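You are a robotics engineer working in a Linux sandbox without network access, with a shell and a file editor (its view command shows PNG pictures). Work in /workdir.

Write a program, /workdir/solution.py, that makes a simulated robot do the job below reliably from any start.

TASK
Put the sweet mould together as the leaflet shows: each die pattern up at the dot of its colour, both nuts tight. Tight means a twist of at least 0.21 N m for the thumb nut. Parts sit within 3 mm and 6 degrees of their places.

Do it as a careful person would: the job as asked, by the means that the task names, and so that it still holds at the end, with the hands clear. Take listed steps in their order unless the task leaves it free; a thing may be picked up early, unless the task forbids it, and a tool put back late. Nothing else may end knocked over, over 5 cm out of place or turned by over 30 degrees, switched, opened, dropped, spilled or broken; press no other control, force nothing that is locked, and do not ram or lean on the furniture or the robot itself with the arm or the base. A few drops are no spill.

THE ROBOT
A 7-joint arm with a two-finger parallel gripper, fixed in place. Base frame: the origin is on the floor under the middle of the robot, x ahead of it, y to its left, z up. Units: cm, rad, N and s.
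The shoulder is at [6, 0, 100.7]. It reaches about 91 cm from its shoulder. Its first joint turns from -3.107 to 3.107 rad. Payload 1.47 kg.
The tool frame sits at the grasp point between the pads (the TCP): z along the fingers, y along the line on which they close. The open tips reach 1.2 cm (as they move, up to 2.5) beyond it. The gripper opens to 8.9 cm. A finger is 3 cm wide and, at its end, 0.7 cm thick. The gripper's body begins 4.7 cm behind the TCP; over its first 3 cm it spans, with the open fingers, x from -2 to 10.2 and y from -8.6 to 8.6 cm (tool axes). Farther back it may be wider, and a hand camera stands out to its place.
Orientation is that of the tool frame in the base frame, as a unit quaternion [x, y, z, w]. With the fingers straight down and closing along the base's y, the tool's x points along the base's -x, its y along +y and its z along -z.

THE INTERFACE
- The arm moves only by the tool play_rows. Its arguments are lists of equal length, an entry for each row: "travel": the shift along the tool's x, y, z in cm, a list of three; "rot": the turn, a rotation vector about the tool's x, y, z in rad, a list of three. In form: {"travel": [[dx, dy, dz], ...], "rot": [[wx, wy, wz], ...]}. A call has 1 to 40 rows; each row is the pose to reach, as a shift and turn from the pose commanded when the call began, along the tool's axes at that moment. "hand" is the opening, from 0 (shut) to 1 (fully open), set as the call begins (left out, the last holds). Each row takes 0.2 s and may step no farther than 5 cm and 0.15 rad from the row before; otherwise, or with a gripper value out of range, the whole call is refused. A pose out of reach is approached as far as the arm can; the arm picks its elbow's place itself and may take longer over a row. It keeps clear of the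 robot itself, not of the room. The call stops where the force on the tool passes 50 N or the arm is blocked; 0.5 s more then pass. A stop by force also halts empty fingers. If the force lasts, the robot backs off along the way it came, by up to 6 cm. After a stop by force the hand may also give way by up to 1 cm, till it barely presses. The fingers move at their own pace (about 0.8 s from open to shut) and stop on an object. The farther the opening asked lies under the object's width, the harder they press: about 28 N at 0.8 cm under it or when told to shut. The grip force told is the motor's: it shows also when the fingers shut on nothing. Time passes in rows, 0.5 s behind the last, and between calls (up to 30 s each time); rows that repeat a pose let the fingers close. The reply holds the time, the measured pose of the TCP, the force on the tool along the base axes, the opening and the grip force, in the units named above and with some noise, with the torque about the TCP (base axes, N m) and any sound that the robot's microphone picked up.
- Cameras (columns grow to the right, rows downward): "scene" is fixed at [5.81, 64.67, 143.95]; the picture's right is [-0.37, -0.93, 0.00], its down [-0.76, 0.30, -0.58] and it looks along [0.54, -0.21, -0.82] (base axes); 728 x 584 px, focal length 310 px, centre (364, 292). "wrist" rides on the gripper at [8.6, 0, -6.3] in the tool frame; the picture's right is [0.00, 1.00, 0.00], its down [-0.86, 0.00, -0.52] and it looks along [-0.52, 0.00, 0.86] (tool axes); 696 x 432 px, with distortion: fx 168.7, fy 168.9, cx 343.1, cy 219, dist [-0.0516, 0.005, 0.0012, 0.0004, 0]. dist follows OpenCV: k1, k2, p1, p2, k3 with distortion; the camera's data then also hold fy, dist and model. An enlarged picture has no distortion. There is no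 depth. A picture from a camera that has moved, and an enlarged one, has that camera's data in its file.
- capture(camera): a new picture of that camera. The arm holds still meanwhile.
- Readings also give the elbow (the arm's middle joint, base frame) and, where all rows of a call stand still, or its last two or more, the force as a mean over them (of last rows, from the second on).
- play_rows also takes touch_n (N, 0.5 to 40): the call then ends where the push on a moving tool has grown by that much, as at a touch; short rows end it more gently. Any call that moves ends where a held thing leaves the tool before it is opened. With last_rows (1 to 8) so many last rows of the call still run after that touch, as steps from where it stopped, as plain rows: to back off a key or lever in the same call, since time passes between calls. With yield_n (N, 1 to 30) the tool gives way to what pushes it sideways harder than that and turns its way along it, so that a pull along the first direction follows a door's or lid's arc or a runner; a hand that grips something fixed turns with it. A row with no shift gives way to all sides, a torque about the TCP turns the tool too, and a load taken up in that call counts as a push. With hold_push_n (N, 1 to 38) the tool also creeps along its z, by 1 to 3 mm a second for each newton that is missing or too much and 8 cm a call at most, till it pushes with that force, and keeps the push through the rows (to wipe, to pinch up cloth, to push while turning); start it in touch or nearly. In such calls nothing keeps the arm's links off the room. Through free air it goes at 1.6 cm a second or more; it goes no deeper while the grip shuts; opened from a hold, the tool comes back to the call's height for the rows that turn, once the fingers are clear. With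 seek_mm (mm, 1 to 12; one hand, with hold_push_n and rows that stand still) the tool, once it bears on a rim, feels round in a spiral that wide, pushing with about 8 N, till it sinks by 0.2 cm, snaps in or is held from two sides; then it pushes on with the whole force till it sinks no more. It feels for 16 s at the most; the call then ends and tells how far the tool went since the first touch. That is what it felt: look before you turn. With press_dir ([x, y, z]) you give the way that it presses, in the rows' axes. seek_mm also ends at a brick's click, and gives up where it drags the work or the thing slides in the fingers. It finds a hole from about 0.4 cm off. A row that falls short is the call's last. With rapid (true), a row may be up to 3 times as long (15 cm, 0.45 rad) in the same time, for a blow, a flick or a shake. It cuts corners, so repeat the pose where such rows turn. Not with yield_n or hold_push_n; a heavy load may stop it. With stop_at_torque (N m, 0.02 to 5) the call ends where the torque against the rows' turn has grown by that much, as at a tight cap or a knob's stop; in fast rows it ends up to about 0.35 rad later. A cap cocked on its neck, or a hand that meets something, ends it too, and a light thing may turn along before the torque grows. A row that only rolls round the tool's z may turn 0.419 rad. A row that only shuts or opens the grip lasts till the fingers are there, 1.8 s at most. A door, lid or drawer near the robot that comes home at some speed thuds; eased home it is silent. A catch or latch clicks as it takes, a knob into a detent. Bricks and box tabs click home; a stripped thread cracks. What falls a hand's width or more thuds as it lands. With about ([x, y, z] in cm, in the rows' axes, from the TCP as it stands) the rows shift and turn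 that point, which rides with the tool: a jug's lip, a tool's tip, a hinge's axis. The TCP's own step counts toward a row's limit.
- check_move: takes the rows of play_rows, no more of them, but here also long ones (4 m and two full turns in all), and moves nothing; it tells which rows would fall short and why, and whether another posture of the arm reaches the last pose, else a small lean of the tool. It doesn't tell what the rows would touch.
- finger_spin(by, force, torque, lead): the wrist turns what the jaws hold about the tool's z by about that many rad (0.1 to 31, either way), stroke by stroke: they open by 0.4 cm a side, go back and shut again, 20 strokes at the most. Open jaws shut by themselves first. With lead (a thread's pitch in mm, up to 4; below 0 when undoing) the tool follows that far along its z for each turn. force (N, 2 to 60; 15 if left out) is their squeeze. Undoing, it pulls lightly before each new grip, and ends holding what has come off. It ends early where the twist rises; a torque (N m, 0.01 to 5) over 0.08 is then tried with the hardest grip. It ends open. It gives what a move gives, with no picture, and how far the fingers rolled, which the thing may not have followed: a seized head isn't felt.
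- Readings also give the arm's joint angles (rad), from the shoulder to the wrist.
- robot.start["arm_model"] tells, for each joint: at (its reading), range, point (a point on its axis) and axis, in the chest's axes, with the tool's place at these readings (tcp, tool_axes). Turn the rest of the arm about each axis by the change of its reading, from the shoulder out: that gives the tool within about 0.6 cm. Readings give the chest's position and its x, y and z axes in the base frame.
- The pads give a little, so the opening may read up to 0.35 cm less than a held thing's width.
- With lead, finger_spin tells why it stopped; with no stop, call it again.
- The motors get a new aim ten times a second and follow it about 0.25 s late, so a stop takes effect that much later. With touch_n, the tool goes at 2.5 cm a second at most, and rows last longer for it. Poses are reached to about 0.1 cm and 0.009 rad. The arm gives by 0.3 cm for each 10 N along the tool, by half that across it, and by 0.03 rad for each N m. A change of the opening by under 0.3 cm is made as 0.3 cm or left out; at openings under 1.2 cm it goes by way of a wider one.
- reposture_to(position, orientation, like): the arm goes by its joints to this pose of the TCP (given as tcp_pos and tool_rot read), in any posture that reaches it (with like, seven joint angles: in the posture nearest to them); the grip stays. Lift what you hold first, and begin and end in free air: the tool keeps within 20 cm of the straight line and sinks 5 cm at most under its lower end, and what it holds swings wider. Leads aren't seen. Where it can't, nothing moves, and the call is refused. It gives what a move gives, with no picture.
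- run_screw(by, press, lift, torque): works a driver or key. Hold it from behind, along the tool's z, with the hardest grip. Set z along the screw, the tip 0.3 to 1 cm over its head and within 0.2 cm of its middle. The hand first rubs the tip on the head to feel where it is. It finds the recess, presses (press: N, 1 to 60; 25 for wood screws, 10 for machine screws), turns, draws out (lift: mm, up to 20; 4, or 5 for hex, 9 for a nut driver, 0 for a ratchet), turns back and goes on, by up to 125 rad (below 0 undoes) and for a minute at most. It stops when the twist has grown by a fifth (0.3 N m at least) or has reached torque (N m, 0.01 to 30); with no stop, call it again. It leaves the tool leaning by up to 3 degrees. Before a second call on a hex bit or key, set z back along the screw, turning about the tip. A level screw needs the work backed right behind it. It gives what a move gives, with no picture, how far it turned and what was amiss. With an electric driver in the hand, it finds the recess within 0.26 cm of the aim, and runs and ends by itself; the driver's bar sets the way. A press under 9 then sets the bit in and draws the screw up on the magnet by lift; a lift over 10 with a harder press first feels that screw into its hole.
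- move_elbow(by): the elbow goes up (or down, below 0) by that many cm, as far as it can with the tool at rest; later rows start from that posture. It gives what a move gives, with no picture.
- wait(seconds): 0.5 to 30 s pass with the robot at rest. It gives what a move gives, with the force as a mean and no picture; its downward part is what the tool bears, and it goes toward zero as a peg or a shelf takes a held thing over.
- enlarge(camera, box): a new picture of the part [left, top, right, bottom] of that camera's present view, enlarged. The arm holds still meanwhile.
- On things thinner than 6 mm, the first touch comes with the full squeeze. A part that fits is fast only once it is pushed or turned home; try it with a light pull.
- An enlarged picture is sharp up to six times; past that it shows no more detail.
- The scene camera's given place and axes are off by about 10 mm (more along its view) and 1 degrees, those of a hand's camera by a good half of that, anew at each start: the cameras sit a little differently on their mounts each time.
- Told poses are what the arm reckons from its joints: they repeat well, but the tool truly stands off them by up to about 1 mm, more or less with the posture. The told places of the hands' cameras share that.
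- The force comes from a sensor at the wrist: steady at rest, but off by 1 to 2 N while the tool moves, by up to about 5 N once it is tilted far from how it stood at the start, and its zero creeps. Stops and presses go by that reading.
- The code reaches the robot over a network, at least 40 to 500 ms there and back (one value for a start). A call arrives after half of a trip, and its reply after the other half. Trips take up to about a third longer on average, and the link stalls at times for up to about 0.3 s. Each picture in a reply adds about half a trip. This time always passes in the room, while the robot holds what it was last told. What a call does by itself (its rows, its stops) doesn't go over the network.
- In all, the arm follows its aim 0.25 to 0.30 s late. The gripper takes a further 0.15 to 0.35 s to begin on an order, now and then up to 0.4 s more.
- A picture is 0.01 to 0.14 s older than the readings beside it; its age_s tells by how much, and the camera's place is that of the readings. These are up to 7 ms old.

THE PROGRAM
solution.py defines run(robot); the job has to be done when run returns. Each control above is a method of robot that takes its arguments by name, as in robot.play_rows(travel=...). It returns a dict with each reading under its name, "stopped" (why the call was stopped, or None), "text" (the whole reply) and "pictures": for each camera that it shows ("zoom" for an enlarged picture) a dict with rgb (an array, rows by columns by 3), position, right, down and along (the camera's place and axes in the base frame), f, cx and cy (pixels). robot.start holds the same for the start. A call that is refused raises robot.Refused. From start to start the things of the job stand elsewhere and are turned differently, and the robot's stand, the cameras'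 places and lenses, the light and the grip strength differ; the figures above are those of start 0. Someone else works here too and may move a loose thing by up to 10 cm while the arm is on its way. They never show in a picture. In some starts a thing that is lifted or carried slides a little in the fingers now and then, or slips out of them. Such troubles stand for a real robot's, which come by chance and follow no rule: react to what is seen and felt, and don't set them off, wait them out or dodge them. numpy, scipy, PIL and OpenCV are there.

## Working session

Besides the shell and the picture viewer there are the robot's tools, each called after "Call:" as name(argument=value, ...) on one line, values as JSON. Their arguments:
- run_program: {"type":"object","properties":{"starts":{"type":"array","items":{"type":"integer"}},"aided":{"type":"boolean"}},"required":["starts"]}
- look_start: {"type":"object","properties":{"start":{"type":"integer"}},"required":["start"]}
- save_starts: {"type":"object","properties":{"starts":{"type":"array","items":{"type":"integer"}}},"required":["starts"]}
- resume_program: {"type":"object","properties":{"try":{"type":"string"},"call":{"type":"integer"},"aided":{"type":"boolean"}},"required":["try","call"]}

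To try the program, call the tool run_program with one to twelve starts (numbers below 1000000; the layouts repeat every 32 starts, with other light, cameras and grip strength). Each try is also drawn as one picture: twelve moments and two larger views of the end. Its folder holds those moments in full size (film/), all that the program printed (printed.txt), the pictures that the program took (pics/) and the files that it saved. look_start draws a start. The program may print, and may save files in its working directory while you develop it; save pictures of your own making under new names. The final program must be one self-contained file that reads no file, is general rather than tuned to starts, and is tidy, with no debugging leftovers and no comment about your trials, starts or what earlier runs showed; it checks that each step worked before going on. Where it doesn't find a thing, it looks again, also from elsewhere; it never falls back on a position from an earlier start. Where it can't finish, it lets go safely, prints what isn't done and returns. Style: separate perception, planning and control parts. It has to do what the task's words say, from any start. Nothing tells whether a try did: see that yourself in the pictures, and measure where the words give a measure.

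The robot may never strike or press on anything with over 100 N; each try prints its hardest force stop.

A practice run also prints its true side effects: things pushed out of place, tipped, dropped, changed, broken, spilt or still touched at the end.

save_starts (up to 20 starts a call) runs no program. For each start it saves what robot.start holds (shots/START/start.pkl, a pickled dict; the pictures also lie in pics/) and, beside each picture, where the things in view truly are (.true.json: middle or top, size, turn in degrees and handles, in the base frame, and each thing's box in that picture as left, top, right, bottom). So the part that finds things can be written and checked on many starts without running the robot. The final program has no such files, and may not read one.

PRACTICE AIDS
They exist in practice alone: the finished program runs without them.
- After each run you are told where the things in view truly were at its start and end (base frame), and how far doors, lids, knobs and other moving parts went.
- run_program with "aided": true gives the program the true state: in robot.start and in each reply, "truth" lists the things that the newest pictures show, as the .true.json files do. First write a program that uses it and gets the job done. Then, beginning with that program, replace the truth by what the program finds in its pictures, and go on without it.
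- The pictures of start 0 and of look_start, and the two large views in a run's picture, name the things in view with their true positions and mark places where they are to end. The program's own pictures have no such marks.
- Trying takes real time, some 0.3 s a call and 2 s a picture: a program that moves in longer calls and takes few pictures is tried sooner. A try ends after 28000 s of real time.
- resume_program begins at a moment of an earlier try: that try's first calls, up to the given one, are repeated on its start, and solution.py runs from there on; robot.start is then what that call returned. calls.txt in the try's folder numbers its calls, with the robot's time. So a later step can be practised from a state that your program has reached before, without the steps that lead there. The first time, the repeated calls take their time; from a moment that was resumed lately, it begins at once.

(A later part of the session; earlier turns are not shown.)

```bash
cd /workdir; wc -l src/*.py; cat build.sh; cat tmp/ed.py; cat tmp/sm.sh; cat src/a_geometry.py
```

```text
  266 src/a_geometry.py
  364 src/b_perception.py
  210 src/c_planning.py
  129 src/d_control.py
  342 src/e_job.py
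   86 src/z_dev.py
 1397 total
#!/bin/bash
cd /workdir
cat src/a_geometry.py src/b_perception.py src/c_planning.py src/d_control.py src/e_job.py > solution.py
for f in "$@"; do cat src/$f.py >> solution.py; done
python3 -m py_compile solution.py && wc -l solution.py
def sub(f,*pairs):
    s=open(f).read()
    for a,b in zip(pairs[::2],pairs[1::2]):
        assert s.count(a)==1,(f,a,s.count(a))
        s=s.replace(a,b)
    open(f,'w').write(s)
def cut(f,a,b,new):
    s=open(f).read(); assert s.count(a)==1,(f,a,s.count(a)); i=s.index(a); j=s.index(b,i) if b else len(s)
    open(f,'w').write(s[:i]+new+s[j:])
G,P,L,C,J,D=['src/'+x+'.py' for x in 'a_geometry b_perception c_planning d_control e_job z_dev'.split()]
#!/bin/bash
# summary of a run number
for d in /workdir/runs/$1_start*; do echo "== $(basename $d) $(tail -1 $d/log.txt | cut -c1-60) g=$(grep "'set_opening', 'pick'" $d/log.txt | head -1 | sed 's/.* g //' | cut -d' ' -f1)"; grep -E "NO |MISHAP|Traceback|Error|left the|\['.*\]$" $d/log.txt | grep -v "\[\]$" | cut -c1-${2:-150} | head -${3:-14}; done
"""Puts the sugar sweet mould together: dies, plate, thumb nuts, pushers.

Lengths are in cm and angles in rad. The file has five parts: geometry (poses
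and the shapes of the kit and the hand), perception (fitting those shapes to
pictures), planning (grasps and paths), control (the arm) and the job itself.
"""
import itertools

import cv2
import numpy as np
from scipy.ndimage import maximum_filter1d
from scipy.spatial.transform import Rotation

# =============================================================================
# Geometry
# =============================================================================

UP = np.array([0.0, 0.0, 1.0])


def turn(rotvec):
    return Rotation.from_rotvec(rotvec).as_matrix()


def unit(v):
    return v / np.linalg.norm(v, axis=-1, keepdims=True)


def wrap(angle, period=2 * np.pi):
    return (angle + period / 2) % period - period / 2


def heading(v):
    return np.arctan2(v[1], v[0])


class Pose:
    """A frame: its origin p and its axes, the columns of R."""

    def __init__(self, p, R=np.eye(3)):
        self.p, self.R = np.array(p, float), np.array(R, float)

    def __mul__(self, other):
        return Pose(self.apply(other.p), self.R @ other.R)

    def apply(self, points):
        return np.asarray(points) @ self.R.T + self.p

    def undo(self, points):
        return (points - self.p) @ self.R

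    def inverse(self):
        return Pose(-self.R.T @ self.p, self.R.T)

    def moved(self, shift, rotvec=(0, 0, 0)):
        """Shifted, and turned about its own origin, along the outer axes."""
        return Pose(self.p + shift, turn(rotvec) @ self.R)

    @property
    def yaw(self):
        return heading(self.R[:, 0])

    @property
    def lean(self):
        return np.arccos(np.clip(self.R[2, 2], -1, 1))


ORIGIN = Pose((0, 0, 0))


# An edge is an array of samples, each a point followed by the tangent there.

def circle(x, z, radius, y=0.0):
    angles = np.linspace(0, 2 * np.pi, int(14 + 14 * radius), endpoint=False)
    cos, sin, zero = np.cos(angles), np.sin(angles), 0 * angles
    return np.column_stack([x + radius * cos, y + radius * sin, z + zero, -sin, cos, zero])


def segment(start, end, spacing=0.5):
    start, end = np.array(start, float), np.array(end, float)
    count = max(3, int(np.linalg.norm(end - start) / spacing))
    points = start + np.outer((np.arange(count) + 0.5) / count, end - start)
    return np.hstack([points, np.tile(unit(end - start), (count, 1))])


def rectangle(half_x, half_y, z):
    corners = [(-half_x, -half_y, z), (half_x, -half_y, z), (half_x, half_y, z), (-half_x, half_y, z)]
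    return np.vstack([segment(a, b) for a, b in zip(corners, corners[1:] + corners[:1])])


def flanks(x, radius, low, high, eye):
    """The two outline edges of an upright cylinder, as seen from eye."""
    offset = eye[:2] - (x, 0)
    half = np.arccos(min(1.0, radius / max(np.linalg.norm(offset), 1e-6)))
    feet = [(x + radius * np.cos(a), radius * np.sin(a)) for a in heading(offset) + np.array([half, -half])]
    return np.vstack([segment((*foot, low), (*foot, high), 0.3) for foot in feet])


class Turned:
    """A round part, standing on its origin; profile and rims are (radius, z) pairs."""

    def __init__(self, profile, rims, bore=0.0):
        self.radii, self.heights = np.array(profile, float).T
        self.heights = self.heights + 1e-6 * np.arange(len(profile))
        self.rims, self.bore = rims, bore
        self.radius, self.height = self.radii.max(), profile[-1][1]
        self.box = np.array([((-self.radius, -self.radius, 0), (self.radius, self.radius, self.height))])
        levels = np.linspace(0, self.height, int(self.height / 0.4) + 2)
        self.skin = np.vstack([circle(0, z, self.radius_at(z))[:, :3] for z in levels]
                              + [circle(0, self.height, self.radii[-1] / 2)[:, :3]])

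    def radius_at(self, z):
        return np.interp(z, self.heights, self.radii, left=0, right=0)

    def spans(self, points):
        """Which points lie within the outer shape; contains leaves the holes out."""
        return np.hypot(points[..., 0], points[..., 1]) < self.radius_at(points[..., 2]) - 0.01

    def contains(self, points):
        return self.spans(points) & (np.hypot(points[..., 0], points[..., 1]) >= self.bore)

    def edges(self, eye):
        walls = [flanks(0, self.radii[k], self.heights[k], self.heights[k + 1], eye)
                 for k in range(len(self.radii) - 1) if self.radii[k] == self.radii[k + 1]]
        return np.vstack([circle(0, z, radius) for radius, z in self.rims] + walls)


class Block:
    """A board lying on its origin, with holes (x, radius, chamfer, depth), studs and dots."""

    def __init__(self, half_x, half_y, height, holes, studs=(), dots=()):
        self.half_x, self.half_y, self.height = half_x, half_y, height
        self.holes, self.studs = holes, studs
        self.radius = np.hypot(half_x, half_y)
        self.box = np.array([((-half_x, -half_y, 0), (half_x, half_y, height))])
        self.top_edges = np.vstack(
            [rectangle(half_x, half_y, height)]
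            + [circle(x, height, radius + chamfer) for x, radius, chamfer, _ in holes]
            + [circle(x, height - chamfer, radius) for x, radius, chamfer, _ in holes]
            + [circle(x, height, DOT_RADIUS, DOT_Y) for x in dots]
            + [circle(x, height + STUD_HEIGHT, STUD_RADIUS - 0.1) for x in studs])
        face = np.array([(x, y, height) for x in np.linspace(-half_x, half_x, 36)
                         for y in np.linspace(-half_y, half_y, 9)])
        self.skin = np.vstack(
            [face[self.contains(face * (0.99, 0.99, 0.8))]]
            + [rectangle(half_x, half_y, z)[:, :3] for z in (0, height / 2, height)]
            + [circle(x, height + z, STUD_RADIUS)[::3, :3] for x in studs for z in np.linspace(0, STUD_HEIGHT, 8)])

    def spans(self, points):
        return ((points > self.box[0, 0]) & (points < self.box[0, 1])).all(-1)

    def contains(self, points):
        x, y, z = np.moveaxis(points, -1, 0)
        inside = self.spans(points)
        for middle, radius, chamfer, depth in self.holes:
            mouth = np.maximum(z - self.height + chamfer, 0)
            inside &= (np.hypot(x - middle, y) > radius + mouth + 0.01) | (z < self.height - depth)
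        for middle in self.studs:
            inside |= (np.hypot(x - middle, y) < STUD_RADIUS - 0.01) & (z > 0) & (z < self.height + STUD_HEIGHT)
        return inside

    def edges(self, eye):
        top = self.height + STUD_HEIGHT
        return np.vstack([self.top_edges] + [flanks(x, STUD_RADIUS, top - 2.5, top - 0.1, eye) for x in self.studs])


class Sheet:
    """A card that stands on its lower edge, the x axis, and leans back towards +y."""

    def __init__(self, half_x, length, lean):
        self.half_x, self.length = half_x, length
        self.slope = np.array([0, np.sin(lean), np.cos(lean)])
        self.radius, self.height = np.hypot(half_x, length), length * np.cos(lean)
        self.skin = np.array([(x, 0, 0) + s * self.slope for x in np.linspace(-half_x, half_x, 36)
                              for s in np.linspace(0, length, 26)])

    def contains(self, points):
        x, y, z = np.moveaxis(points, -1, 0)
        behind = y - z * self.slope[1] / self.slope[2]
        return (abs(x) < self.half_x) & (z > 0) & (z < self.height) & (behind > 0.05) & (y < 20)

    spans = contains

    def edges(self, eye):
        left, right = np.array([-self.half_x, 0, 0]), np.array([self.half_x, 0, 0])
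        return np.vstack([segment(left, right, 1.0)] + [segment(end, end + 16 * self.slope, 1.0) for end in (left, right)])


POCKETS, POCKET_DEPTH = (-5.5, 0.0, 5.5), 1.2
STUDS, STUD_RADIUS, STUD_HEIGHT = (-10.5, 10.5), 0.4, 4.6
DOT_Y, DOT_RADIUS = -3.69, 0.65
HOLE_RADIUS = 1.86

BASE = Block(12.5, 4.6, 2.8, [(x, 1.82, 0.15, POCKET_DEPTH) for x in POCKETS], STUDS, POCKETS)
PLATE = Block(12.5, 2.7, 3.0, [(x, HOLE_RADIUS, 0.2, 3.1) for x in POCKETS] + [(x, 0.45, 0.2, 3.1) for x in STUDS])
DIE = Turned([(1.68, 0), (1.8, 0.12), (1.8, 2.68), (1.68, 2.8)], [(1.8, 0.12), (1.8, 2.68), (1.68, 2.8)])
NUT = Turned([(0.8, 0), (0.8, 0.5), (1.48, 0.5), (1.48, 1.7), (1.42, 1.8)], [(1.47, 0.55), (1.425, 1.8), (0.43, 1.8)], 0.44)
PUSHER = Turned([(1.7, 0), (1.8, 0.1), (1.8, 1.7), (0.8, 1.7), (0.8, 3.4), (1.2, 3.8), (1.2, 5.2), (0.9, 5.5)],
                [(1.8, 0.1), (1.8, 1.7), (1.2, 3.8), (1.2, 5.2), (0.9, 5.5)])
LEAFLET = Sheet(21.0, 29.7, 0.47)


class Thing:
    """A shape at a pose. Dies also have a colour; score tells how well a picture showed it."""

    def __init__(self, shape, pose, colour=None):
        self.shape, self.pose, self.colour, self.score = shape, pose, colour, 0.0

    def at(self, pose):
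        return Thing(self.shape, pose, self.colour)

    @property
    def middle(self):
        return self.pose.apply(self.shape.height / 2 * UP)

    @property
    def skin(self):
        return self.pose.apply(self.shape.skin)

    def contains(self, points):
        return self.shape.contains(self.pose.undo(points))


FULL_OPENING = 8.88
FINGER_HALF_WIDTH, FINGER_THICKNESS = 1.5, 0.72
PAD_MIDDLE = 0.9                # from the tip


def tip_reach(opening):
    """How far the finger tips stand beyond the TCP; they swing on links."""
    return np.sqrt(5.5 ** 2 - (opening / 2 - 0.9) ** 2) - 2.97


def finger_boxes(opening):
    """Both fingers, from tip to knuckle, as (low, high) corners in the tool frame."""
    inner, tip = opening / 2, tip_reach(opening)
    right = [((-FINGER_HALF_WIDTH, inner, tip - 1.7), (FINGER_HALF_WIDTH, inner + FINGER_THICKNESS, tip)),
             ((-FINGER_HALF_WIDTH, inner, tip - 5.0), (FINGER_HALF_WIDTH, inner + 1.3, tip - 1.7)),
             ((-1.8, inner, tip - 6.5), (1.8, inner + 2.6, tip - 4.6)),
             ((-1.8, inner, -8.0), (1.8, inner + 4.2, tip - 6.0))]
    return np.array(right + [((x0, -y1, z0), (x1, -y0, z1)) for (x0, y0, z0), (x1, y1, z1) in right])


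BODY_BOXES = np.array([((-2.5, -5.5, -8.0), (2.5, 5.5, -4.7)),      # palm
                       ((-4.5, -6.0, -16.0), (4.5, 6.0, -7.7)),     # housing
                       ((2.0, -2.2, -11.0), (10.5, 2.2, -4.7)),     # camera and its bracket
                       ((-8.0, -2.2, -12.0), (-2.0, 2.2, -7.7)),    # box at the back
                       ((-7.0, -7.0, -32.0), (7.0, 7.0, -16.0))])   # wrist


def box_corners(boxes):
    picks = np.array(list(itertools.product((0, 1), repeat=3)))
    return boxes[:, picks, np.arange(3)]



def hand_boxes(opening):
    return np.vstack([finger_boxes(opening), BODY_BOXES])


def last_exits(points, directions, boxes):
    """For lines through the points: how far along each leaves the last of the boxes; -inf if it meets none."""
    directions = np.where(abs(directions) < 1e-6, 1e-6, directions)[..., None, :]
    low, high = ((boxes[:, side] - points[:, None]) / directions for side in (0, 1))
    enters, leaves = np.minimum(low, high).max(2), np.maximum(low, high).min(2)
    return np.where(enters < leaves, leaves, -np.inf).max(1)
```

```bash
cd /workdir; cat src/b_perception.py | head -520
```

```text
# =============================================================================
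# Perception
# =============================================================================

HUES = {"pink": 356.0, "yellow": 45.0, "green": 79.0}
OVERHEAD_SCALE = 10.0           # pixels per cm on the table
LEAST_SCORE = {BASE: 0.65, PLATE: 0.65, DIE: 0.7, NUT: 0.7, PUSHER: 0.55, LEAFLET: 0.5}


class View:
    """A picture without distortion. Its camera stands at told * mount; the fingers at tool are in front of it."""

    def __init__(self, rgb, told, mount, focal, centre, tool, opening, valid=None):
        self.image = cv2.GaussianBlur(rgb.astype(np.float32), (0, 0), 0.7)
        self.told, self.mount, self.focal, self.centre = told, mount, focal, np.array(centre, float)
        self.tool, self.opening = tool, opening
        self.valid = np.ones(rgb.shape[:2], bool) if valid is None else valid
        self._field = None

    @property
    def camera(self):
        return self.told * self.mount

    def project(self, points):
        local = self.camera.undo(points)
        return local[..., :2] / np.maximum(local[..., 2:], 0.3) * self.focal + self.centre

    def on_level(self, pixels, z):
        """The points at height z that these pixels show."""
        flat = (np.asarray(pixels, float) - self.centre) / self.focal
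        rays = np.concatenate([flat, np.ones_like(flat[..., :1])], -1) @ self.camera.R.T
        return self.camera.p + rays * (z - self.camera.p[2]) / np.minimum(rays[..., 2:], -0.05)

    def read(self, layer, pixels):
        """The values of a layer at these pixels, zero outside the picture."""
        u, v = np.moveaxis(np.rint(pixels).astype(int), -1, 0)
        height, width = self.valid.shape
        inside = (u >= 0) & (u < width) & (v >= 0) & (v < height)
        return layer[np.clip(v, 0, height - 1), np.clip(u, 0, width - 1)] * inside

    def shows(self, points):
        """Which points are in the picture and not behind the fingers."""
        local, eye = self.tool.undo(points), self.tool.undo(self.camera.p)
        free = last_exits(local, unit(eye - local), np.vstack([finger_boxes(self.opening), BODY_BOXES[:1]])) < 0.1
        return free & self.read(self.valid, self.project(points))

    def scale_at(self, point):
        return self.focal / max(self.camera.undo(point)[2], 1.0)

    def shrunk(self, factor):
        if factor > 0.9:
            return self
        image, valid = (cv2.resize(layer, None, fx=factor, fy=factor, interpolation=cv2.INTER_AREA)
                        for layer in (self.image, self.valid.astype(np.float32)))
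        return View(image, self.told, self.mount, self.focal * factor, (self.centre + 0.5) * factor - 0.5,
                    self.tool, self.opening, valid > 0.99)

    @property
    def field(self):
        """Edge direction as a complex number of twice its angle; near 1 in size on any clear edge."""
        if self._field is None:
            light = cv2.GaussianBlur(self.image.mean(2), (0, 0), 3)[..., None] + 30
            gradient = (cv2.Scharr(self.image, -1, 1, 0) + 1j * cv2.Scharr(self.image, -1, 0, 1)) / (32 * light)
            doubled = -(gradient ** 2).sum(2)
            self._field = (doubled / (abs(doubled) + 0.03 ** 2) * self.valid).astype(np.complex64)
        return self._field


def overhead(views, table_z, middle, half_size):
    """Stitches views taken from one place into a view straight down from there."""
    camera = Pose(views[0].camera.p, np.diag([1, -1, -1]))
    pixels, focal = int(2 * half_size * OVERHEAD_SCALE), (camera.p[2] - table_z) * OVERHEAD_SCALE
    centre = pixels / 2 + (camera.p[:2] - middle[:2]) * (1, -1) * OVERHEAD_SCALE
    total, weights = np.zeros((pixels, pixels, 3), np.float32), np.zeros((pixels, pixels), np.float32)
    for view in views:
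        view = view.shrunk(1.5 * OVERHEAD_SCALE / view.scale_at(np.array([*middle[:2], table_z])))
        lens = [np.array([[f, 0, x], [0, f, y], [0, 0, 1]]) for f, (x, y) in ((view.focal, view.centre), (focal, centre))]
        warp = lens[0] @ view.camera.R.T @ camera.R @ np.linalg.inv(lens[1])
        weight = cv2.distanceTransform(np.pad(view.valid, 1).astype(np.uint8), cv2.DIST_L2, 3)[1:-1, 1:-1] ** 2
        image, weight = (cv2.warpPerspective(layer, warp, (pixels, pixels), flags=cv2.WARP_INVERSE_MAP | cv2.INTER_LINEAR)
                         for layer in (view.image, weight))
        steps = np.arange(pixels)
        weight *= warp[2, 0] * steps + warp[2, 1] * steps[:, None] + warp[2, 2] > 0
        total += image * weight[..., None]
        weights += weight
    valid = cv2.erode((weights > 1).astype(np.uint8), np.ones((7, 7))) > 0
    return View(total / np.maximum(weights, 1e-3)[..., None], camera, ORIGIN, focal, centre, view.tool, view.opening, valid)


def hidden(points, eye, things):
    """Which points have one of the things between them and the eye."""
    towards = unit(eye - points)
    rays = points[:, None] + np.geomspace(0.06, 30, 52)[:, None] * towards[:, None]
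    blocked = np.zeros(len(points), bool)
    for thing in things:
        near = np.linalg.norm(np.cross(thing.middle - points, towards), axis=1) < thing.shape.radius + 3
        blocked[near] |= thing.contains(rays[near]).any(1)
    return blocked


def facing_edges(thing, eye):
    """The points and tangents of the edges that the thing turns to the eye."""
    edges = thing.shape.edges(thing.pose.undo(eye))
    points, tangents = thing.pose.apply(edges[:, :3]), edges[:, 3:] @ thing.pose.R.T
    facing = ~hidden(points, eye, [thing])
    return points[facing], tangents[facing]


def visible_edges(thing, view, others=()):
    points, tangents = facing_edges(thing, view.camera.p)
    free = view.shows(points) & ~hidden(points, view.camera.p, others)
    return points[free], tangents[free]


def share_in_sight(thing, view, others):
    return len(visible_edges(thing, view, others)[0]) / len(facing_edges(thing, view.camera.p)[0])


def outline_score(view, points, tangents):
    """From about 0 to 1: how well the picture's edges run along these (over the last but one axis)."""
    pixels = view.project(points)
    along = view.project(points + 0.02 * tangents) - pixels
    along = along[..., 0] - 1j * along[..., 1]
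    agreement = (view.read(view.field, pixels) * (along / (abs(along) + 1e-9)) ** 2).real
    return agreement.sum(-1) / np.maximum(view.read(view.valid, pixels).sum(-1), 0.5 * points.shape[-2] + 1)


def is_there(thing, view, others=()):
    """Scores the thing on the picture, and tells whether that is good enough; less will do in the hand's shadow."""
    allowance = 0.22 * (np.linalg.norm(thing.middle - view.tool.p) < 12)
    view = view.shrunk(2 * OVERHEAD_SCALE / view.scale_at(thing.middle))
    thing.score = float(outline_score(view, *visible_edges(thing, view, others)))
    return thing.score > LEAST_SCORE[thing.shape] - allowance and share_in_sight(thing, view, others) > 0.3


def snap(thing, view, shifts, others=()):
    """Moves the thing by whichever of the shifts suits the picture best."""
    view = view.shrunk(OVERHEAD_SCALE / view.scale_at(thing.middle))
    points, tangents = visible_edges(thing, view, others)
    scores = outline_score(view, points + shifts[:, None], tangents)
    thing.pose = thing.pose.moved(shifts[scores.argmax()])


def shift_grid(axis_a, axis_b, reach, step=0.1):
    steps = np.arange(-reach, reach + step / 2, step)
    return np.array([a * np.asarray(axis_a) + b * np.asarray(axis_b) for a in steps for b in steps])


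def nearest_edges(view, pixels, normals, reach):
    """For each pixel, the offset along its normal to a clear edge close by, and a weight."""
    offsets = np.arange(-reach - 1, reach + 1.01, 0.5)
    lines = pixels[:, None] + offsets[:, None] * normals[:, None]
    sideways = normals[:, None, ::-1] * (1, -1)
    profiles = np.mean([cv2.remap(view.image, (lines + k * sideways).astype(np.float32), None, cv2.INTER_CUBIC,
                                  borderMode=cv2.BORDER_REPLICATE) for k in (-1.5, 0, 1.5)], axis=0)
    slope, offsets = np.linalg.norm(profiles[:, 2:] - profiles[:, :-2], axis=2), offsets[1:-1]
    peaks = (slope[:, 1:-1] >= slope[:, 2:]) & (slope[:, 1:-1] > slope[:, :-2])
    merit = peaks * np.sqrt(slope[:, 1:-1]) * np.exp(-(offsets[1:-1] / reach) ** 2)
    rows, best = np.arange(len(pixels)), merit.argmax(1) + 1
    before, peak, after = (slope[rows, best + k] for k in (-1, 0, 1))
    found = offsets[best] + np.clip(0.25 * (before - after) / np.minimum(before - 2 * peak + after, -1e-6), -0.5, 0.5)
    usable = peaks.any(1) & view.read(view.valid, pixels + found[:, None] * normals)
    return found, usable * np.clip((peak - 1.5) / 8, 0, 1)


def edge_equations(thing, view, others, reach):
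    """Pixel errors of the thing's edges, their weights, and their rates of change with
    the thing's pose (shift, turn) and the camera's (shift, turn, along its own axes)."""
    points, tangents = visible_edges(thing, view, others)
    if not len(points):
        return np.zeros(0), np.zeros(0), np.zeros((0, 12))
    pixels = view.project(points)
    along = view.project(points + 0.02 * tangents) - pixels
    normals = unit(along[:, ::-1] * (1, -1) + 1e-9)
    errors, weights = nearest_edges(view, pixels, normals, max(1.5, reach * view.scale_at(thing.middle)))
    local = view.camera.undo(points)
    rates = np.column_stack([normals, -(normals * local[:, :2]).sum(1) / local[:, 2]]) * view.focal / local[:, 2:]
    outer = rates @ view.camera.R.T
    return errors, weights, np.hstack([outer, np.cross(points - thing.middle, outer), -rates, -np.cross(local, rates)])


ON_TABLE = np.diag([1.0, 1.0, 0, 0, 0, 0.05])
UPRIGHT = np.diag([1.0, 1.0, 1.0, 0, 0, 0.05])
FREE = np.diag([0.5, 0.5, 0.5, 0.1, 0.1, 0.05])
IN_HAND = np.diag([0.5, 0.1, 0.5, 0.003, 0.05, 0.003])
MOUNT_PLAY = np.diag([0.3, 0.3, 0.3, 0.01, 0.01, 0.01])


def fit(thing, views, play, others=(), reaches=(0.2, 0.1, 0.06, 0.04), mount_play=np.zeros((6, 6))):
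    """Refines the thing's pose, and with mount_play the camera's mount, on the pictures' edges.
    The columns of play are the shifts and turns that are to be expected."""
    basis = np.block([[play, np.zeros((6, 6))], [np.zeros((6, 6)), mount_play]])
    done = np.zeros(12)
    for reach in reaches:
        errors, weights, rates = map(np.concatenate, zip(*(edge_equations(thing, v, others, reach) for v in views)))
        rates, step = rates @ basis, np.zeros(12)
        tolerance = max(0.5, 0.3 * reach * max(view.scale_at(thing.middle) for view in views))
        for _ in range(6):
            weighted = rates.T * weights / (tolerance ** 2 + (errors - rates @ step) ** 2)
            step = np.linalg.solve(weighted @ rates + np.eye(12), weighted @ errors - done)
        done += step
        change = basis @ step
        middle = thing.middle + change[:3]
        thing.pose = thing.pose.moved(0, change[3:6])
        thing.pose = thing.pose.moved(middle - thing.middle)
        for view in views:
            view.mount = view.mount * Pose(change[6:9], turn(change[9:]))


def ring_map(top, radius, z, table_z):
    """Over the table's pixels in an overhead view: how clear a level circle at height z above each is."""
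    growth = (top.camera.p[2] - table_z) / (top.camera.p[2] - z)
    size = radius * growth * OVERHEAD_SCALE
    v, u = np.mgrid[-int(size) - 3:int(size) + 4, -int(size) - 3:int(size) + 4]
    band = np.exp(-((np.hypot(u, v) - size) / 1.0) ** 2)
    kernel = -band * np.exp(2j * np.arctan2(v, u)) / band.sum()
    response = cv2.filter2D(top.field.real.copy(), -1, kernel.real) + cv2.filter2D(top.field.imag.copy(), -1, kernel.imag)
    scaling = np.column_stack([np.eye(2) / growth, top.centre * (1 - 1 / growth)])
    return cv2.warpAffine(response, scaling, response.shape[::-1])


def peaks_of(response, top, table_z, least, most):
    rows, columns = np.nonzero((response >= cv2.dilate(response, np.ones((9, 9)))) & (response > least))
    order = np.argsort(-response[rows, columns])[:most]
    return top.on_level(np.column_stack([columns, rows])[order], table_z)


def find_block(shape, top, table_z, others=()):
    """The best match for the base or the plate, lying flat, in an overhead view."""
    rings = ring_map(top, 1.95, table_z + shape.height - 0.1, table_z)
    rotations = turn(np.outer(np.arange(0, 2 * np.pi, 0.02), UP))
    points, tangents = (np.einsum("aij,nj->ani", rotations, part) for part in np.hsplit(shape.top_edges[::2], 2))
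    matches = []
    for spot in peaks_of(rings, top, table_z, 0.15, 25):
        for hole in POCKETS:
            middles = spot - hole * rotations[:, :, 0]
            scores = outline_score(top, points + middles[:, None], tangents)
            matches.append((scores.max(), Thing(shape, Pose(middles[scores.argmax()], rotations[scores.argmax()]))))
    things = [thing for _, thing in sorted(matches, key=lambda match: -match[0])[:4]]
    for thing in things:
        fit(thing, [top], ON_TABLE + np.diag([0, 0, 0.3 * (shape is BASE), 0, 0, 0]), others, (0.4, 0.25, 0.15))
    things = [thing for thing in things if is_there(thing, top, others) and not overlaps(thing, others)]
    return max(things, key=lambda thing: thing.score, default=None)


def overlaps(thing, others):
    core = thing.middle + 0.7 * (thing.skin - thing.middle)
    return any(other.shape.spans(other.pose.undo(core)).mean() > 0.1 for other in others)


def colour_at(view, points):
    """Hue in degrees and saturation at these points, or None if they don't show."""
    pixels = view.project(points)[view.shows(points)]
    if len(pixels) < 3:
        return None
    rgb = np.median([view.read(view.image[..., k], pixels) for k in range(3)], axis=1)
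    return cv2.cvtColor(np.float32(rgb / 255)[None, None], cv2.COLOR_RGB2HSV)[0, 0, :2]


def hue_error(hue, colour):
    return abs(wrap(hue - HUES[colour], 360))


def die_colour(die, view):
    """The colour of a die's top, or None if what stands there has none of the dies' colours."""
    sample = colour_at(view, die.pose.apply(circle(0, DIE.height, 1.1)[:, :3]))
    if sample is None:
        return None
    colour = min(HUES, key=lambda name: hue_error(sample[0], name))
    plain_wood = colour == "yellow" and sample[1] < 0.55
    return None if plain_wood or sample[1] < 0.15 or hue_error(sample[0], colour) > 25 else colour


def dot_colours(base, views):
    """The colours of the dots, pocket by pocket."""
    samples = [[colour_at(view, base.pose.apply(circle(x, BASE.height, DOT_RADIUS / 2, DOT_Y)[:, :3]))
                for view in views] for x in POCKETS]
    return min(itertools.permutations(HUES), key=lambda order: sum(
        hue_error(sample[0], colour) for colour, dot in zip(order, samples) for sample in dot if sample is not None))


CUES = {DIE: [(1.75, 2.75)], NUT: [(1.44, 1.8), (0.43, 1.8)], PUSHER: [(1.8, 1.7), (1.2, 5.2), (0.9, 5.5)]}


def find_round_parts(top, table_z, others):
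    """The dies, nuts and pushers that stand on the table in an overhead view."""
    matches = []
    for shape, cues in CUES.items():
        response = np.mean([ring_map(top, radius, table_z + z, table_z) for radius, z in cues], axis=0)
        for spot in peaks_of(response, top, table_z, 0.2, 25):
            thing = Thing(shape, Pose(spot))
            if overlaps(thing, others) or share_in_sight(thing, top, others) < 0.6:
                continue
            fit(thing, [top], ON_TABLE, others, (0.2, 0.12))
            if shape is DIE:
                thing.colour = die_colour(thing, top)
            if is_there(thing, top, others) and (shape is not DIE or thing.colour):
                matches.append(thing)
    found = []
    for thing in sorted(matches, key=lambda match: -match.score):
        if not overlaps(thing, found):
            found.append(thing)
    return found


def find_leaflet(top, base, others):
    """The leaflet that stands behind the base, told from the wood by its paler colour."""
    paleness = cv2.GaussianBlur(top.image[..., 2] / (top.image[..., 0] + 1), (0, 0), 3)
    outline = LEAFLET.edges(None)[::2, :3]
    inwards = np.where(outline[:, 2:] < 1e-6, LEAFLET.slope, -np.sign(outline[:, :1]) * (1, 0, 0))
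    spots = base.pose.apply([(x, y, 0) for x in np.arange(-30, 30, 1.0) for y in np.arange(3, 36, 0.7)])
    best = 0.0, None
    for yaw in base.pose.yaw + np.arange(-0.6, 0.6, 0.04):
        rotation = turn(yaw * UP)
        inner, outer = (top.project(spots[:, None] + (outline + side * inwards) @ rotation.T) for side in (0.6, -0.8))
        contrast = np.clip(top.read(paleness, inner) - top.read(paleness, outer), -0.15, 0.15)
        scores = (contrast * top.read(top.valid, inner) * top.read(top.valid, outer)).mean(1)
        if scores.max() > best[0]:
            best = scores.max(), Thing(LEAFLET, Pose(spots[scores.argmax()], rotation))
    if best[0] < 0.05:
        return None
    fit(best[1], [top], ON_TABLE, others, (0.7, 0.4, 0.2))
    return best[1] if is_there(best[1], top, others) else None


def locate(thing, view, others, reach):
    """Finds a thing again within reach of where it stood."""
    snap(thing, view, shift_grid((1, 0, 0), (0, 1, 0), reach), others)
    fit(thing, [view], ON_TABLE, others, (0.3, 0.15, 0.08, 0.05))
    return is_there(thing, view, others)


def locate_in_hand(part, view, others):
    """Finds a held part, which may have slid along the pads or swung between them."""
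    tool = view.tool
    pads = tool.apply((tip_reach(view.opening) - PAD_MIDDLE) * UP)
    gripped = part.pose.undo(pads)
    snap(part, view, shift_grid(tool.R[:, 0], tool.R[:, 2], 0.8), others)
    fit(part, [view], np.kron(np.eye(2), tool.R) @ IN_HAND, others, (0.3, 0.2, 0.1, 0.06, 0.04))
    # One picture tells distance poorly: a small slide towards or away from the camera is put down to that.
    slide, sight = (part.pose.apply(gripped) - pads) @ tool.R[:, 0], view.camera.p - part.middle
    if abs(slide) < 0.15:
        part.pose = part.pose.moved(-sight * slide / (sight @ tool.R[:, 0]))
    return is_there(part, view, others)


def calibrate(base, views, others):
    """Finds how the camera truly sits on the hand, and the base, from views from several sides."""
    rows, middles = [], []
    for view in views:
        seen = base.at(base.pose)
        snap(seen, view, shift_grid((1, 0, 0), (0, 1, 0), 2.0), others)
        fit(seen, [view], UPRIGHT, others, (0.5, 0.3, 0.15))
        rows.append(np.hstack([np.eye(3), -view.camera.R]))
        middles.append(seen.middle)
    rows = np.vstack(rows + [np.hstack([np.zeros((3, 3)), 0.1 * np.eye(3)])])
    middle, shift = np.split(np.linalg.lstsq(rows, np.hstack(middles + [np.zeros(3)]), rcond=None)[0], 2)
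    base.pose = base.pose.moved(middle - base.middle)
    for view in views:
        view.mount = view.mount * Pose(shift)
    fit(base, views, UPRIGHT, others, (0.4, 0.25, 0.15, 0.1, 0.06, 0.04), MOUNT_PLAY)
    return all([is_there(base, view, others) for view in views])
```

```bash
cd /workdir; cat src/c_planning.py src/d_control.py
```

```text
# =============================================================================
# Planning
# =============================================================================

ARM_LENGTH, WRIST_OFFSET, HAND_LENGTH = 64.9, 7.6, 24.7
MOST_TWIST = 2.4                # of the wrist, either way from its middle
TRAVEL_HEIGHT = 8.6             # of empty fingers over the table: clear of anything loose
CARRY_GAP = 1.3                 # between a carried part and what it passes over
ALL_ROUND, TWO_WAYS = np.arange(24) * np.pi / 12, (0, np.pi)


class Mishap(Exception):
    """A step didn't work, or there is no way to do it."""


class World:
    """What is known of the table."""

    def __init__(self):
        self.table_z = 74.0     # a first guess; measured when the base is found
        self.base = self.leaflet = None
        self.loose, self.fitted = [], []
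        self.footholds = []     # points that are known to be on the table

    def things(self, but=None):
        return [thing for thing in (self.base, self.leaflet, *self.fitted, *self.loose) if thing not in (None, but)]

    def skin(self, but=None):
        return np.vstack([np.zeros((0, 3))] + [thing.skin for thing in self.things(but)])


def tool_rotation(yaw, tilt=0.0):
    """Fingers down and the camera on the side of yaw; tilt swings the fingers to that side."""
    return turn(yaw * UP) @ np.diag([1.0, -1.0, -1.0]) @ turn((0, tilt, 0))


def grown(boxes, sideways, upright):
    return boxes + np.outer((-1, 1), (sideways, sideways, upright))


def lift_needed(pose, boxes, points):
    """How far boxes at this pose have to rise to be above all the points that they would meet."""
    near = points[np.linalg.norm(points[:, :2] - pose.p[:2], axis=1) < 24]
    return last_exits(pose.undo(near), -pose.R[2], boxes).max(initial=-np.inf)


def room_round(tool, boxes, points):
    """The free width round the hand on its way straight down to this pose; 0 if there is none."""
    return next((gap for gap in (2.5, 1.5, 0.9, 0.5, 0.25) if lift_needed(tool, grown(boxes, gap, 0.05), points) <= 0), 0)


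class Hold:
    """A way to hold a part, with the finger tips at a point of it and a gap for each finger as it comes down."""

    def __init__(self, tips, width, gap, tilt, cost):
        rotation = tool_rotation(0, tilt)
        pads = (*tips[:2], max(tips[2], 0.3 + FINGER_HALF_WIDTH * abs(np.sin(tilt))) + PAD_MIDDLE)
        self.tool = Pose(pads - (tip_reach(width) - PAD_MIDDLE) * rotation[:, 2], rotation)
        self.width, self.opening, self.cost = width, width + 2 * gap, cost
        self.boxes = np.vstack([finger_boxes(width), hand_boxes(self.opening)])


ROUND_HOLDS = {DIE: (1.45, 3.6), NUT: (0.47, 2.95), PUSHER: (3.4, 2.4)}     # height of the tips, width


def holds_for(shape, tilt=0.0):
    gaps = ((0.7, 0.0), (0.35, 0.5))
    if shape is not PLATE:
        height, width = ROUND_HOLDS[shape]
        return [Hold((0, 0, height), width, gap, tilt, cost) for gap, cost in gaps]
    across = [Hold((x, 0, 0.9), 2 * PLATE.half_y, gap, tilt, cost + 0.3 * abs(x))
              for gap, cost in gaps for x in (0, -1.5, 1.5, -3, 3)]
    wall = PLATE.half_y - np.sqrt(HOLE_RADIUS ** 2 - FINGER_HALF_WIDTH ** 2)
    by_hole = [Hold((0, side * (PLATE.half_y - wall / 2), 1.8), wall, 0.7, 0, 2.5) for side in (-1, 1)]
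    return across + by_hole * (tilt == 0)


class Transfer:
    """How a part gets to its goal: the hold, the tool's pose in the part's frame, and the part's last pose."""

    def __init__(self, hold, grasp, goal):
        self.hold, self.grasp, self.goal = hold, grasp, goal


class Planner:
    def __init__(self, world, shoulder):
        self.world, self.shoulder = world, shoulder

    def azimuth(self, point):
        return heading(point - self.shoulder)

    def twist(self, tool):
        """The tool's yaw against the arm's direction: about minus the last joint's angle."""
        return wrap(tool.yaw - self.azimuth(tool.p))

    def reach_left(self, tool):
        wrist = tool.undo(self.shoulder) + HAND_LENGTH * UP
        return ARM_LENGTH - np.hypot(np.hypot(*wrist[:2]) - WRIST_OFFSET, wrist[2])

    def station(self, azimuth):
        """A high pose in which the camera looks straight down at the table."""
        spot = self.shoulder[:2] + 45 * np.array([np.cos(azimuth), np.sin(azimuth)])
        return Pose((*spot, self.world.table_z + 30), tool_rotation(azimuth, 0.54))

    def viewpoint(self, target, twist, tilt, distance):
        """A pose, clear of everything, that has the target ahead of the fingers."""
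        rotation = tool_rotation(self.azimuth(target) + twist, tilt)
        tool = Pose(target - distance * rotation[:, 2], rotation)
        return tool.moved(max(0, lift_needed(tool, grown(hand_boxes(0), 2.5, 2), self.world.skin())) * UP)

    def stances(self, pose, hold, turns, points):
        """(cost, twist, the pose turned) for each turn in which the hand can come down on a part there."""
        found = []
        for angle in turns:
            turned = pose * Pose((0, 0, 0), turn(angle * UP))
            tool = turned * hold.tool
            twist, reach_left = self.twist(tool), self.reach_left(tool)
            if abs(twist) < MOST_TWIST and reach_left > (0.7 if len(turns) == 2 else 1.5) and (room := room_round(tool, hold.boxes, points)):
                camera_out = np.linalg.norm(tool.apply((10, 0, 0)) - self.world.base.pose.p)
                found.append((1 / room + 1 / reach_left + max(0, abs(twist) - 1.9) + 0.01 * camera_out, twist, turned))
        return found

    def transfer(self, part, goal, tilt=0.0, goal_turns=TWO_WAYS):
        """The best way to bring the part to the goal, or None."""
        points, best = self.world.skin(but=part), (np.inf, None)
        for hold in holds_for(part.shape, tilt):
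            if hold.cost + 1 > best[0]:
                continue
            picks = self.stances(part.pose, hold, TWO_WAYS if part.shape is PLATE else ALL_ROUND, points)
            places = self.stances(goal, hold, goal_turns, points) if picks else []
            for (pick_cost, pick_twist, pick), (place_cost, place_twist, place) in itertools.product(picks, places):
                cost = hold.cost + pick_cost + place_cost + 0.25 * abs(pick_twist - place_twist)
                if cost < best[0]:
                    turned = part.pose.inverse() * pick
                    best = cost, Transfer(hold, turned * hold.tool, place * turned.inverse())
        return best[1]

    def free_spots(self, part):
        """Poses on the table with room round them, well within the arm's reach; the nearest first."""
        points, here = self.world.skin(but=part), part.pose.p
        spots = [here + share * (foothold - here) for foothold in self.world.footholds for share in np.arange(0.1, 1, 0.1)]
        for spot in sorted(spots, key=lambda spot: np.linalg.norm(spot - here)):
            pose = Pose((*spot[:2], self.world.table_z), turn(part.pose.yaw * UP))
            if (self.reach_left(pose * holds_for(part.shape)[0].tool) > 4 and np.linalg.norm(spot - here) > 3
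                    and lift_needed(pose, grown(part.shape.box, 2.5, 0), points) <= 0):
                yield pose

    def relocation(self, part):
        """A transfer to a free spot, with the hand leaning as far as it takes; or None."""
        turns = TWO_WAYS if part.shape is PLATE else ALL_ROUND
        for spot in itertools.islice(self.free_spots(part), 0, 12, 3):
            for tilt in (0.3, 0.45, 0.6, -0.3, -0.45):
                if transfer := self.transfer(part, spot, tilt, turns):
                    return transfer
        return None

    def track(self, start, twist, goal, pull, step):
        """Poses from start, where the wrist has that twist, to goal; bowed towards the robot by pull."""
        swing = self.twist(goal) - twist + wrap(self.azimuth(goal.p) - self.azimuth(start.p))
        rest = Rotation.from_matrix(turn(-swing * UP) @ goal.R @ start.R.T).as_rotvec()
        length = np.linalg.norm(goal.p - start.p) + 2 * pull
        count = int(max(length / step, (abs(swing) + np.linalg.norm(rest)) / (0.05 * step))) + 1
        bow = pull * unit((self.shoulder - (start.p + goal.p) / 2) * (1, 1, 0))
        return [Pose(start.p + s * (goal.p - start.p) + np.sin(np.pi * s) * bow,
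                     turn(s * swing * UP) @ turn(s * rest) @ start.R) for s in np.linspace(0, 1, count + 1)]

    def route(self, start, twist, goal, opening, load=None):
        """Poses from straight above start to straight above goal, over everything in between."""
        points, step = self.world.skin(but=load), 1.5 if load else 2.8
        side, floor = step / 2 + 0.8, self.world.table_z + (0 if load else TRAVEL_HEIGHT - CARRY_GAP)
        bodies = [(ORIGIN, grown(hand_boxes(opening), side, CARRY_GAP))]
        if load:
            bodies.append((start.inverse() * load.pose, grown(load.shape.box, side, CARRY_GAP)))

        def least_height(tool):
            return tool.p[2] + max(max(lift_needed(tool * place, boxes, points),
                                       floor - (tool * place).apply(box_corners(boxes))[..., 2].min())
                                   for place, boxes in bodies)

        best = np.inf, None
        for pull in (0, 8, 16):
            track = self.track(start, twist, goal, pull, step)
            least = np.array([least_height(tool) if load else max(least_height(tool), tool.p[2]) for tool in track])
            least = maximum_filter1d(least, 3)
            heights = np.minimum(np.maximum.accumulate(least), np.maximum.accumulate(least[::-1])[::-1])
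            poses = [tool.moved((height - tool.p[2]) * UP) for tool, height in zip(track, heights)]
            excess = heights.max() - max(heights[0], heights[-1])
            if excess + 0.3 * pull < best[0] and min(map(self.reach_left, poses)) > 0:
                best = excess + 0.3 * pull, poses
            if best[0] < 0.3 * (pull + 8):
                break
        if best[1] is None:
            raise Mishap("there is no free way for the hand")
        return best[1]

    def stroke_range(self, nut, hold):
        """The twists, high and low, between which the hand can turn a nut without meeting anything."""
        points, twists = self.world.skin(but=nut), np.arange(-MOST_TWIST, MOST_TWIST + 0.01, 0.1)
        rooms = np.array([room_round(self.on_nut(nut, hold, twist), hold.boxes, points) for twist in twists])
        for room in (2.5, 1.5, 0.9):
            spans = [(high, low) for high in range(len(twists)) for low in range(max(0, high - 30), high - 11)
                     if rooms[low:high + 1].min() >= room]
            if spans:
                return twists[list(max(spans, key=lambda span: 3 * (span[0] - span[1]) - abs(twists[list(span)]).max()))]
        raise Mishap("there is no room to turn the nut")

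    def on_nut(self, nut, hold, twist):
        return Pose(nut.pose.p, turn((self.azimuth(nut.pose.p) + twist) * UP)) * hold.tool


# =============================================================================
# Control
# =============================================================================

TILES = [(x, y, x + 0.375, y + 0.375) for x in (0.15, 0.47) for y in (0.12, 0.41)]     # shares of the picture


def line(start, end, step, turn_step=0.14):
    """Poses after start up to end, no more than a step apart."""
    shift, rotvec = end.p - start.p, Rotation.from_matrix(end.R @ start.R.T).as_rotvec()
    count = int(max(np.linalg.norm(shift) / step, np.linalg.norm(rotvec) / turn_step)) + 1
    return [start.moved(s * shift, s * rotvec) for s in np.arange(1, count + 1) / count]


class Arm:
    """Moves the tool. Its poses are kept in line with the camera's, which is what bias is for."""

    def __init__(self, robot):
        self.robot, self.reading, self.bias = robot, robot.start, np.zeros(3)
        self.aim = self.pose

    @property
    def pose(self):
        return Pose(self.reading["tcp_pos"] + self.bias, Rotation.from_quat(self.reading["tool_rot"]).as_matrix())

    @property
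    def width(self):
        return max(0.0, self.reading["width"])

    def shift_bias(self, shift):
        self.bias, self.aim = self.bias + shift, self.aim.moved(shift)

    def play(self, poses, opening=None, **options):
        """One call of rows; tells why it was stopped, if it was."""
        rows = [self.aim.inverse() * pose for pose in poses]
        if opening is not None:
            options["hand"] = min(1.0, opening / FULL_OPENING)
        self.reading = self.robot.play_rows(travel=[row.p.tolist() for row in rows],
                                            rot=[Rotation.from_matrix(row.R).as_rotvec().tolist() for row in rows], **options)
        self.aim = self.pose if self.reading["stopped"] else poses[-1]
        return self.reading["stopped"]

    def follow(self, poses, step=4.0, opening=None):
        poses = [self.aim, *poses]
        rows = [row for start, end in zip(poses, poses[1:]) for row in line(start, end, step, 0.145)]
        for calls in np.array_split(np.array(rows), len(rows) // 21 + 1):
            if stop := self.play(calls, opening):
                raise Mishap(f"the arm was stopped: {stop}")
        if np.linalg.norm(self.pose.p - self.aim.p) > 0.8:
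            self.aim = self.pose
            raise Mishap("the arm didn't get where it was sent")

    def settle(self, target):
        """Goes to a pose close by, and makes up for the last tenths of a millimetre."""
        self.follow([target, target], 1.5)
        for _ in range(5):
            error = self.pose.p - target.p
            if np.linalg.norm(error[:2]) < 0.035:
                break
            self.follow(2 * [self.aim.moved(-0.6 * error * (1, 1, 0))])

    def rise(self, height):
        self.follow([self.aim.moved(height * UP)], 2.0)

    def feel_down(self, depth, force, step):
        """Sinks by up to depth; tells why it stopped, if it did."""
        return self.play(line(self.aim, self.aim.moved(-depth * UP), max(step, depth / 39)), touch_n=force)

    def set_opening(self, opening):
        self.play([self.aim], opening)

    def roll(self, angle, step, sink=0.0, **options):
        """Turns the tool clockwise, as seen from above, and sinks as it does."""
        shares = np.linspace(0, 1, int(abs(angle) / step) + 2)[1:]
        return self.play([self.aim.moved(-s * sink * UP, -s * angle * UP) for s in shares], **options)

    def torque(self, readings=1):
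        """The twist on the tool about the vertical, as a mean."""
        values = [self.reading["wrist_torque"][2]]
        for _ in range(readings - 1):
            self.play([self.aim])
            values.append(self.reading["wrist_torque"][2])
        return np.mean(values)


def told_pose(picture):
    axes = np.column_stack([picture["right"], picture["down"], picture["along"]])
    return Pose(picture["position"], Rotation.from_matrix(axes).as_matrix())


class Camera:
    """The camera on the hand. It is told to sit at on_tool, and truly sits at on_tool * mount."""

    def __init__(self, robot, arm):
        self.robot, self.arm, self.lens = robot, arm, robot.start["pictures"]["wrist"]
        self.size = np.array(self.lens["rgb"].shape[1::-1])
        self.on_tool, self.mount = arm.pose.inverse() * told_pose(self.lens), ORIGIN
        self.sightings = []

    def enlarged(self, box):
        picture = self.robot.enlarge(camera="wrist", box=[int(side) for side in box])["pictures"]["zoom"]
        told = told_pose(picture)
        self.sightings.append((self.arm.pose.R, told.p - self.arm.reading["tcp_pos"]))
        self.arm.shift_bias(told.p - self.arm.pose.apply(self.on_tool.p))
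        return View(picture["rgb"], told, self.mount, picture["f"], (picture["cx"] - 0.5, picture["cy"] - 0.5),
                    self.arm.pose, self.arm.width)

    def tiles(self):
        return [self.enlarged(np.tile(self.size, 2) * tile) for tile in TILES]

    def look_at(self, points, margin):
        """A view that takes in these points and a margin round them."""
        lens = self.lens
        local = (self.arm.pose * self.on_tool * self.mount).undo(points)
        depth = np.maximum(local[:, 2:], 2.0)
        flat = np.clip(np.vstack([(local[:, :2] + side * margin) / depth for side in (-1, 1)]), -2, 2)
        square = (flat ** 2).sum(1, keepdims=True)
        flat *= 1 + lens["dist"][0] * square + lens["dist"][1] * square ** 2
        pixels = flat * (lens["f"], lens["fy"]) + (lens["cx"], lens["cy"])
        middle, half = (pixels.max(0) + pixels.min(0)) / 2, np.maximum(np.ptp(pixels, axis=0) / 2, self.size / 12)
        return self.enlarged([*np.clip(middle - half, 0, self.size - 20), *np.clip(middle + half, 20, self.size)])

    def adopt(self, mount):
        """Takes over a calibration, and parts the camera's told place on the tool from the readings' bias."""
        rows = np.vstack([np.hstack([rotation, np.eye(3)]) for rotation, _ in self.sightings])
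        place = np.linalg.lstsq(rows, np.hstack([offset for _, offset in self.sightings]), rcond=None)[0][:3]
        self.on_tool, self.mount = Pose(place, self.on_tool.R), mount
```

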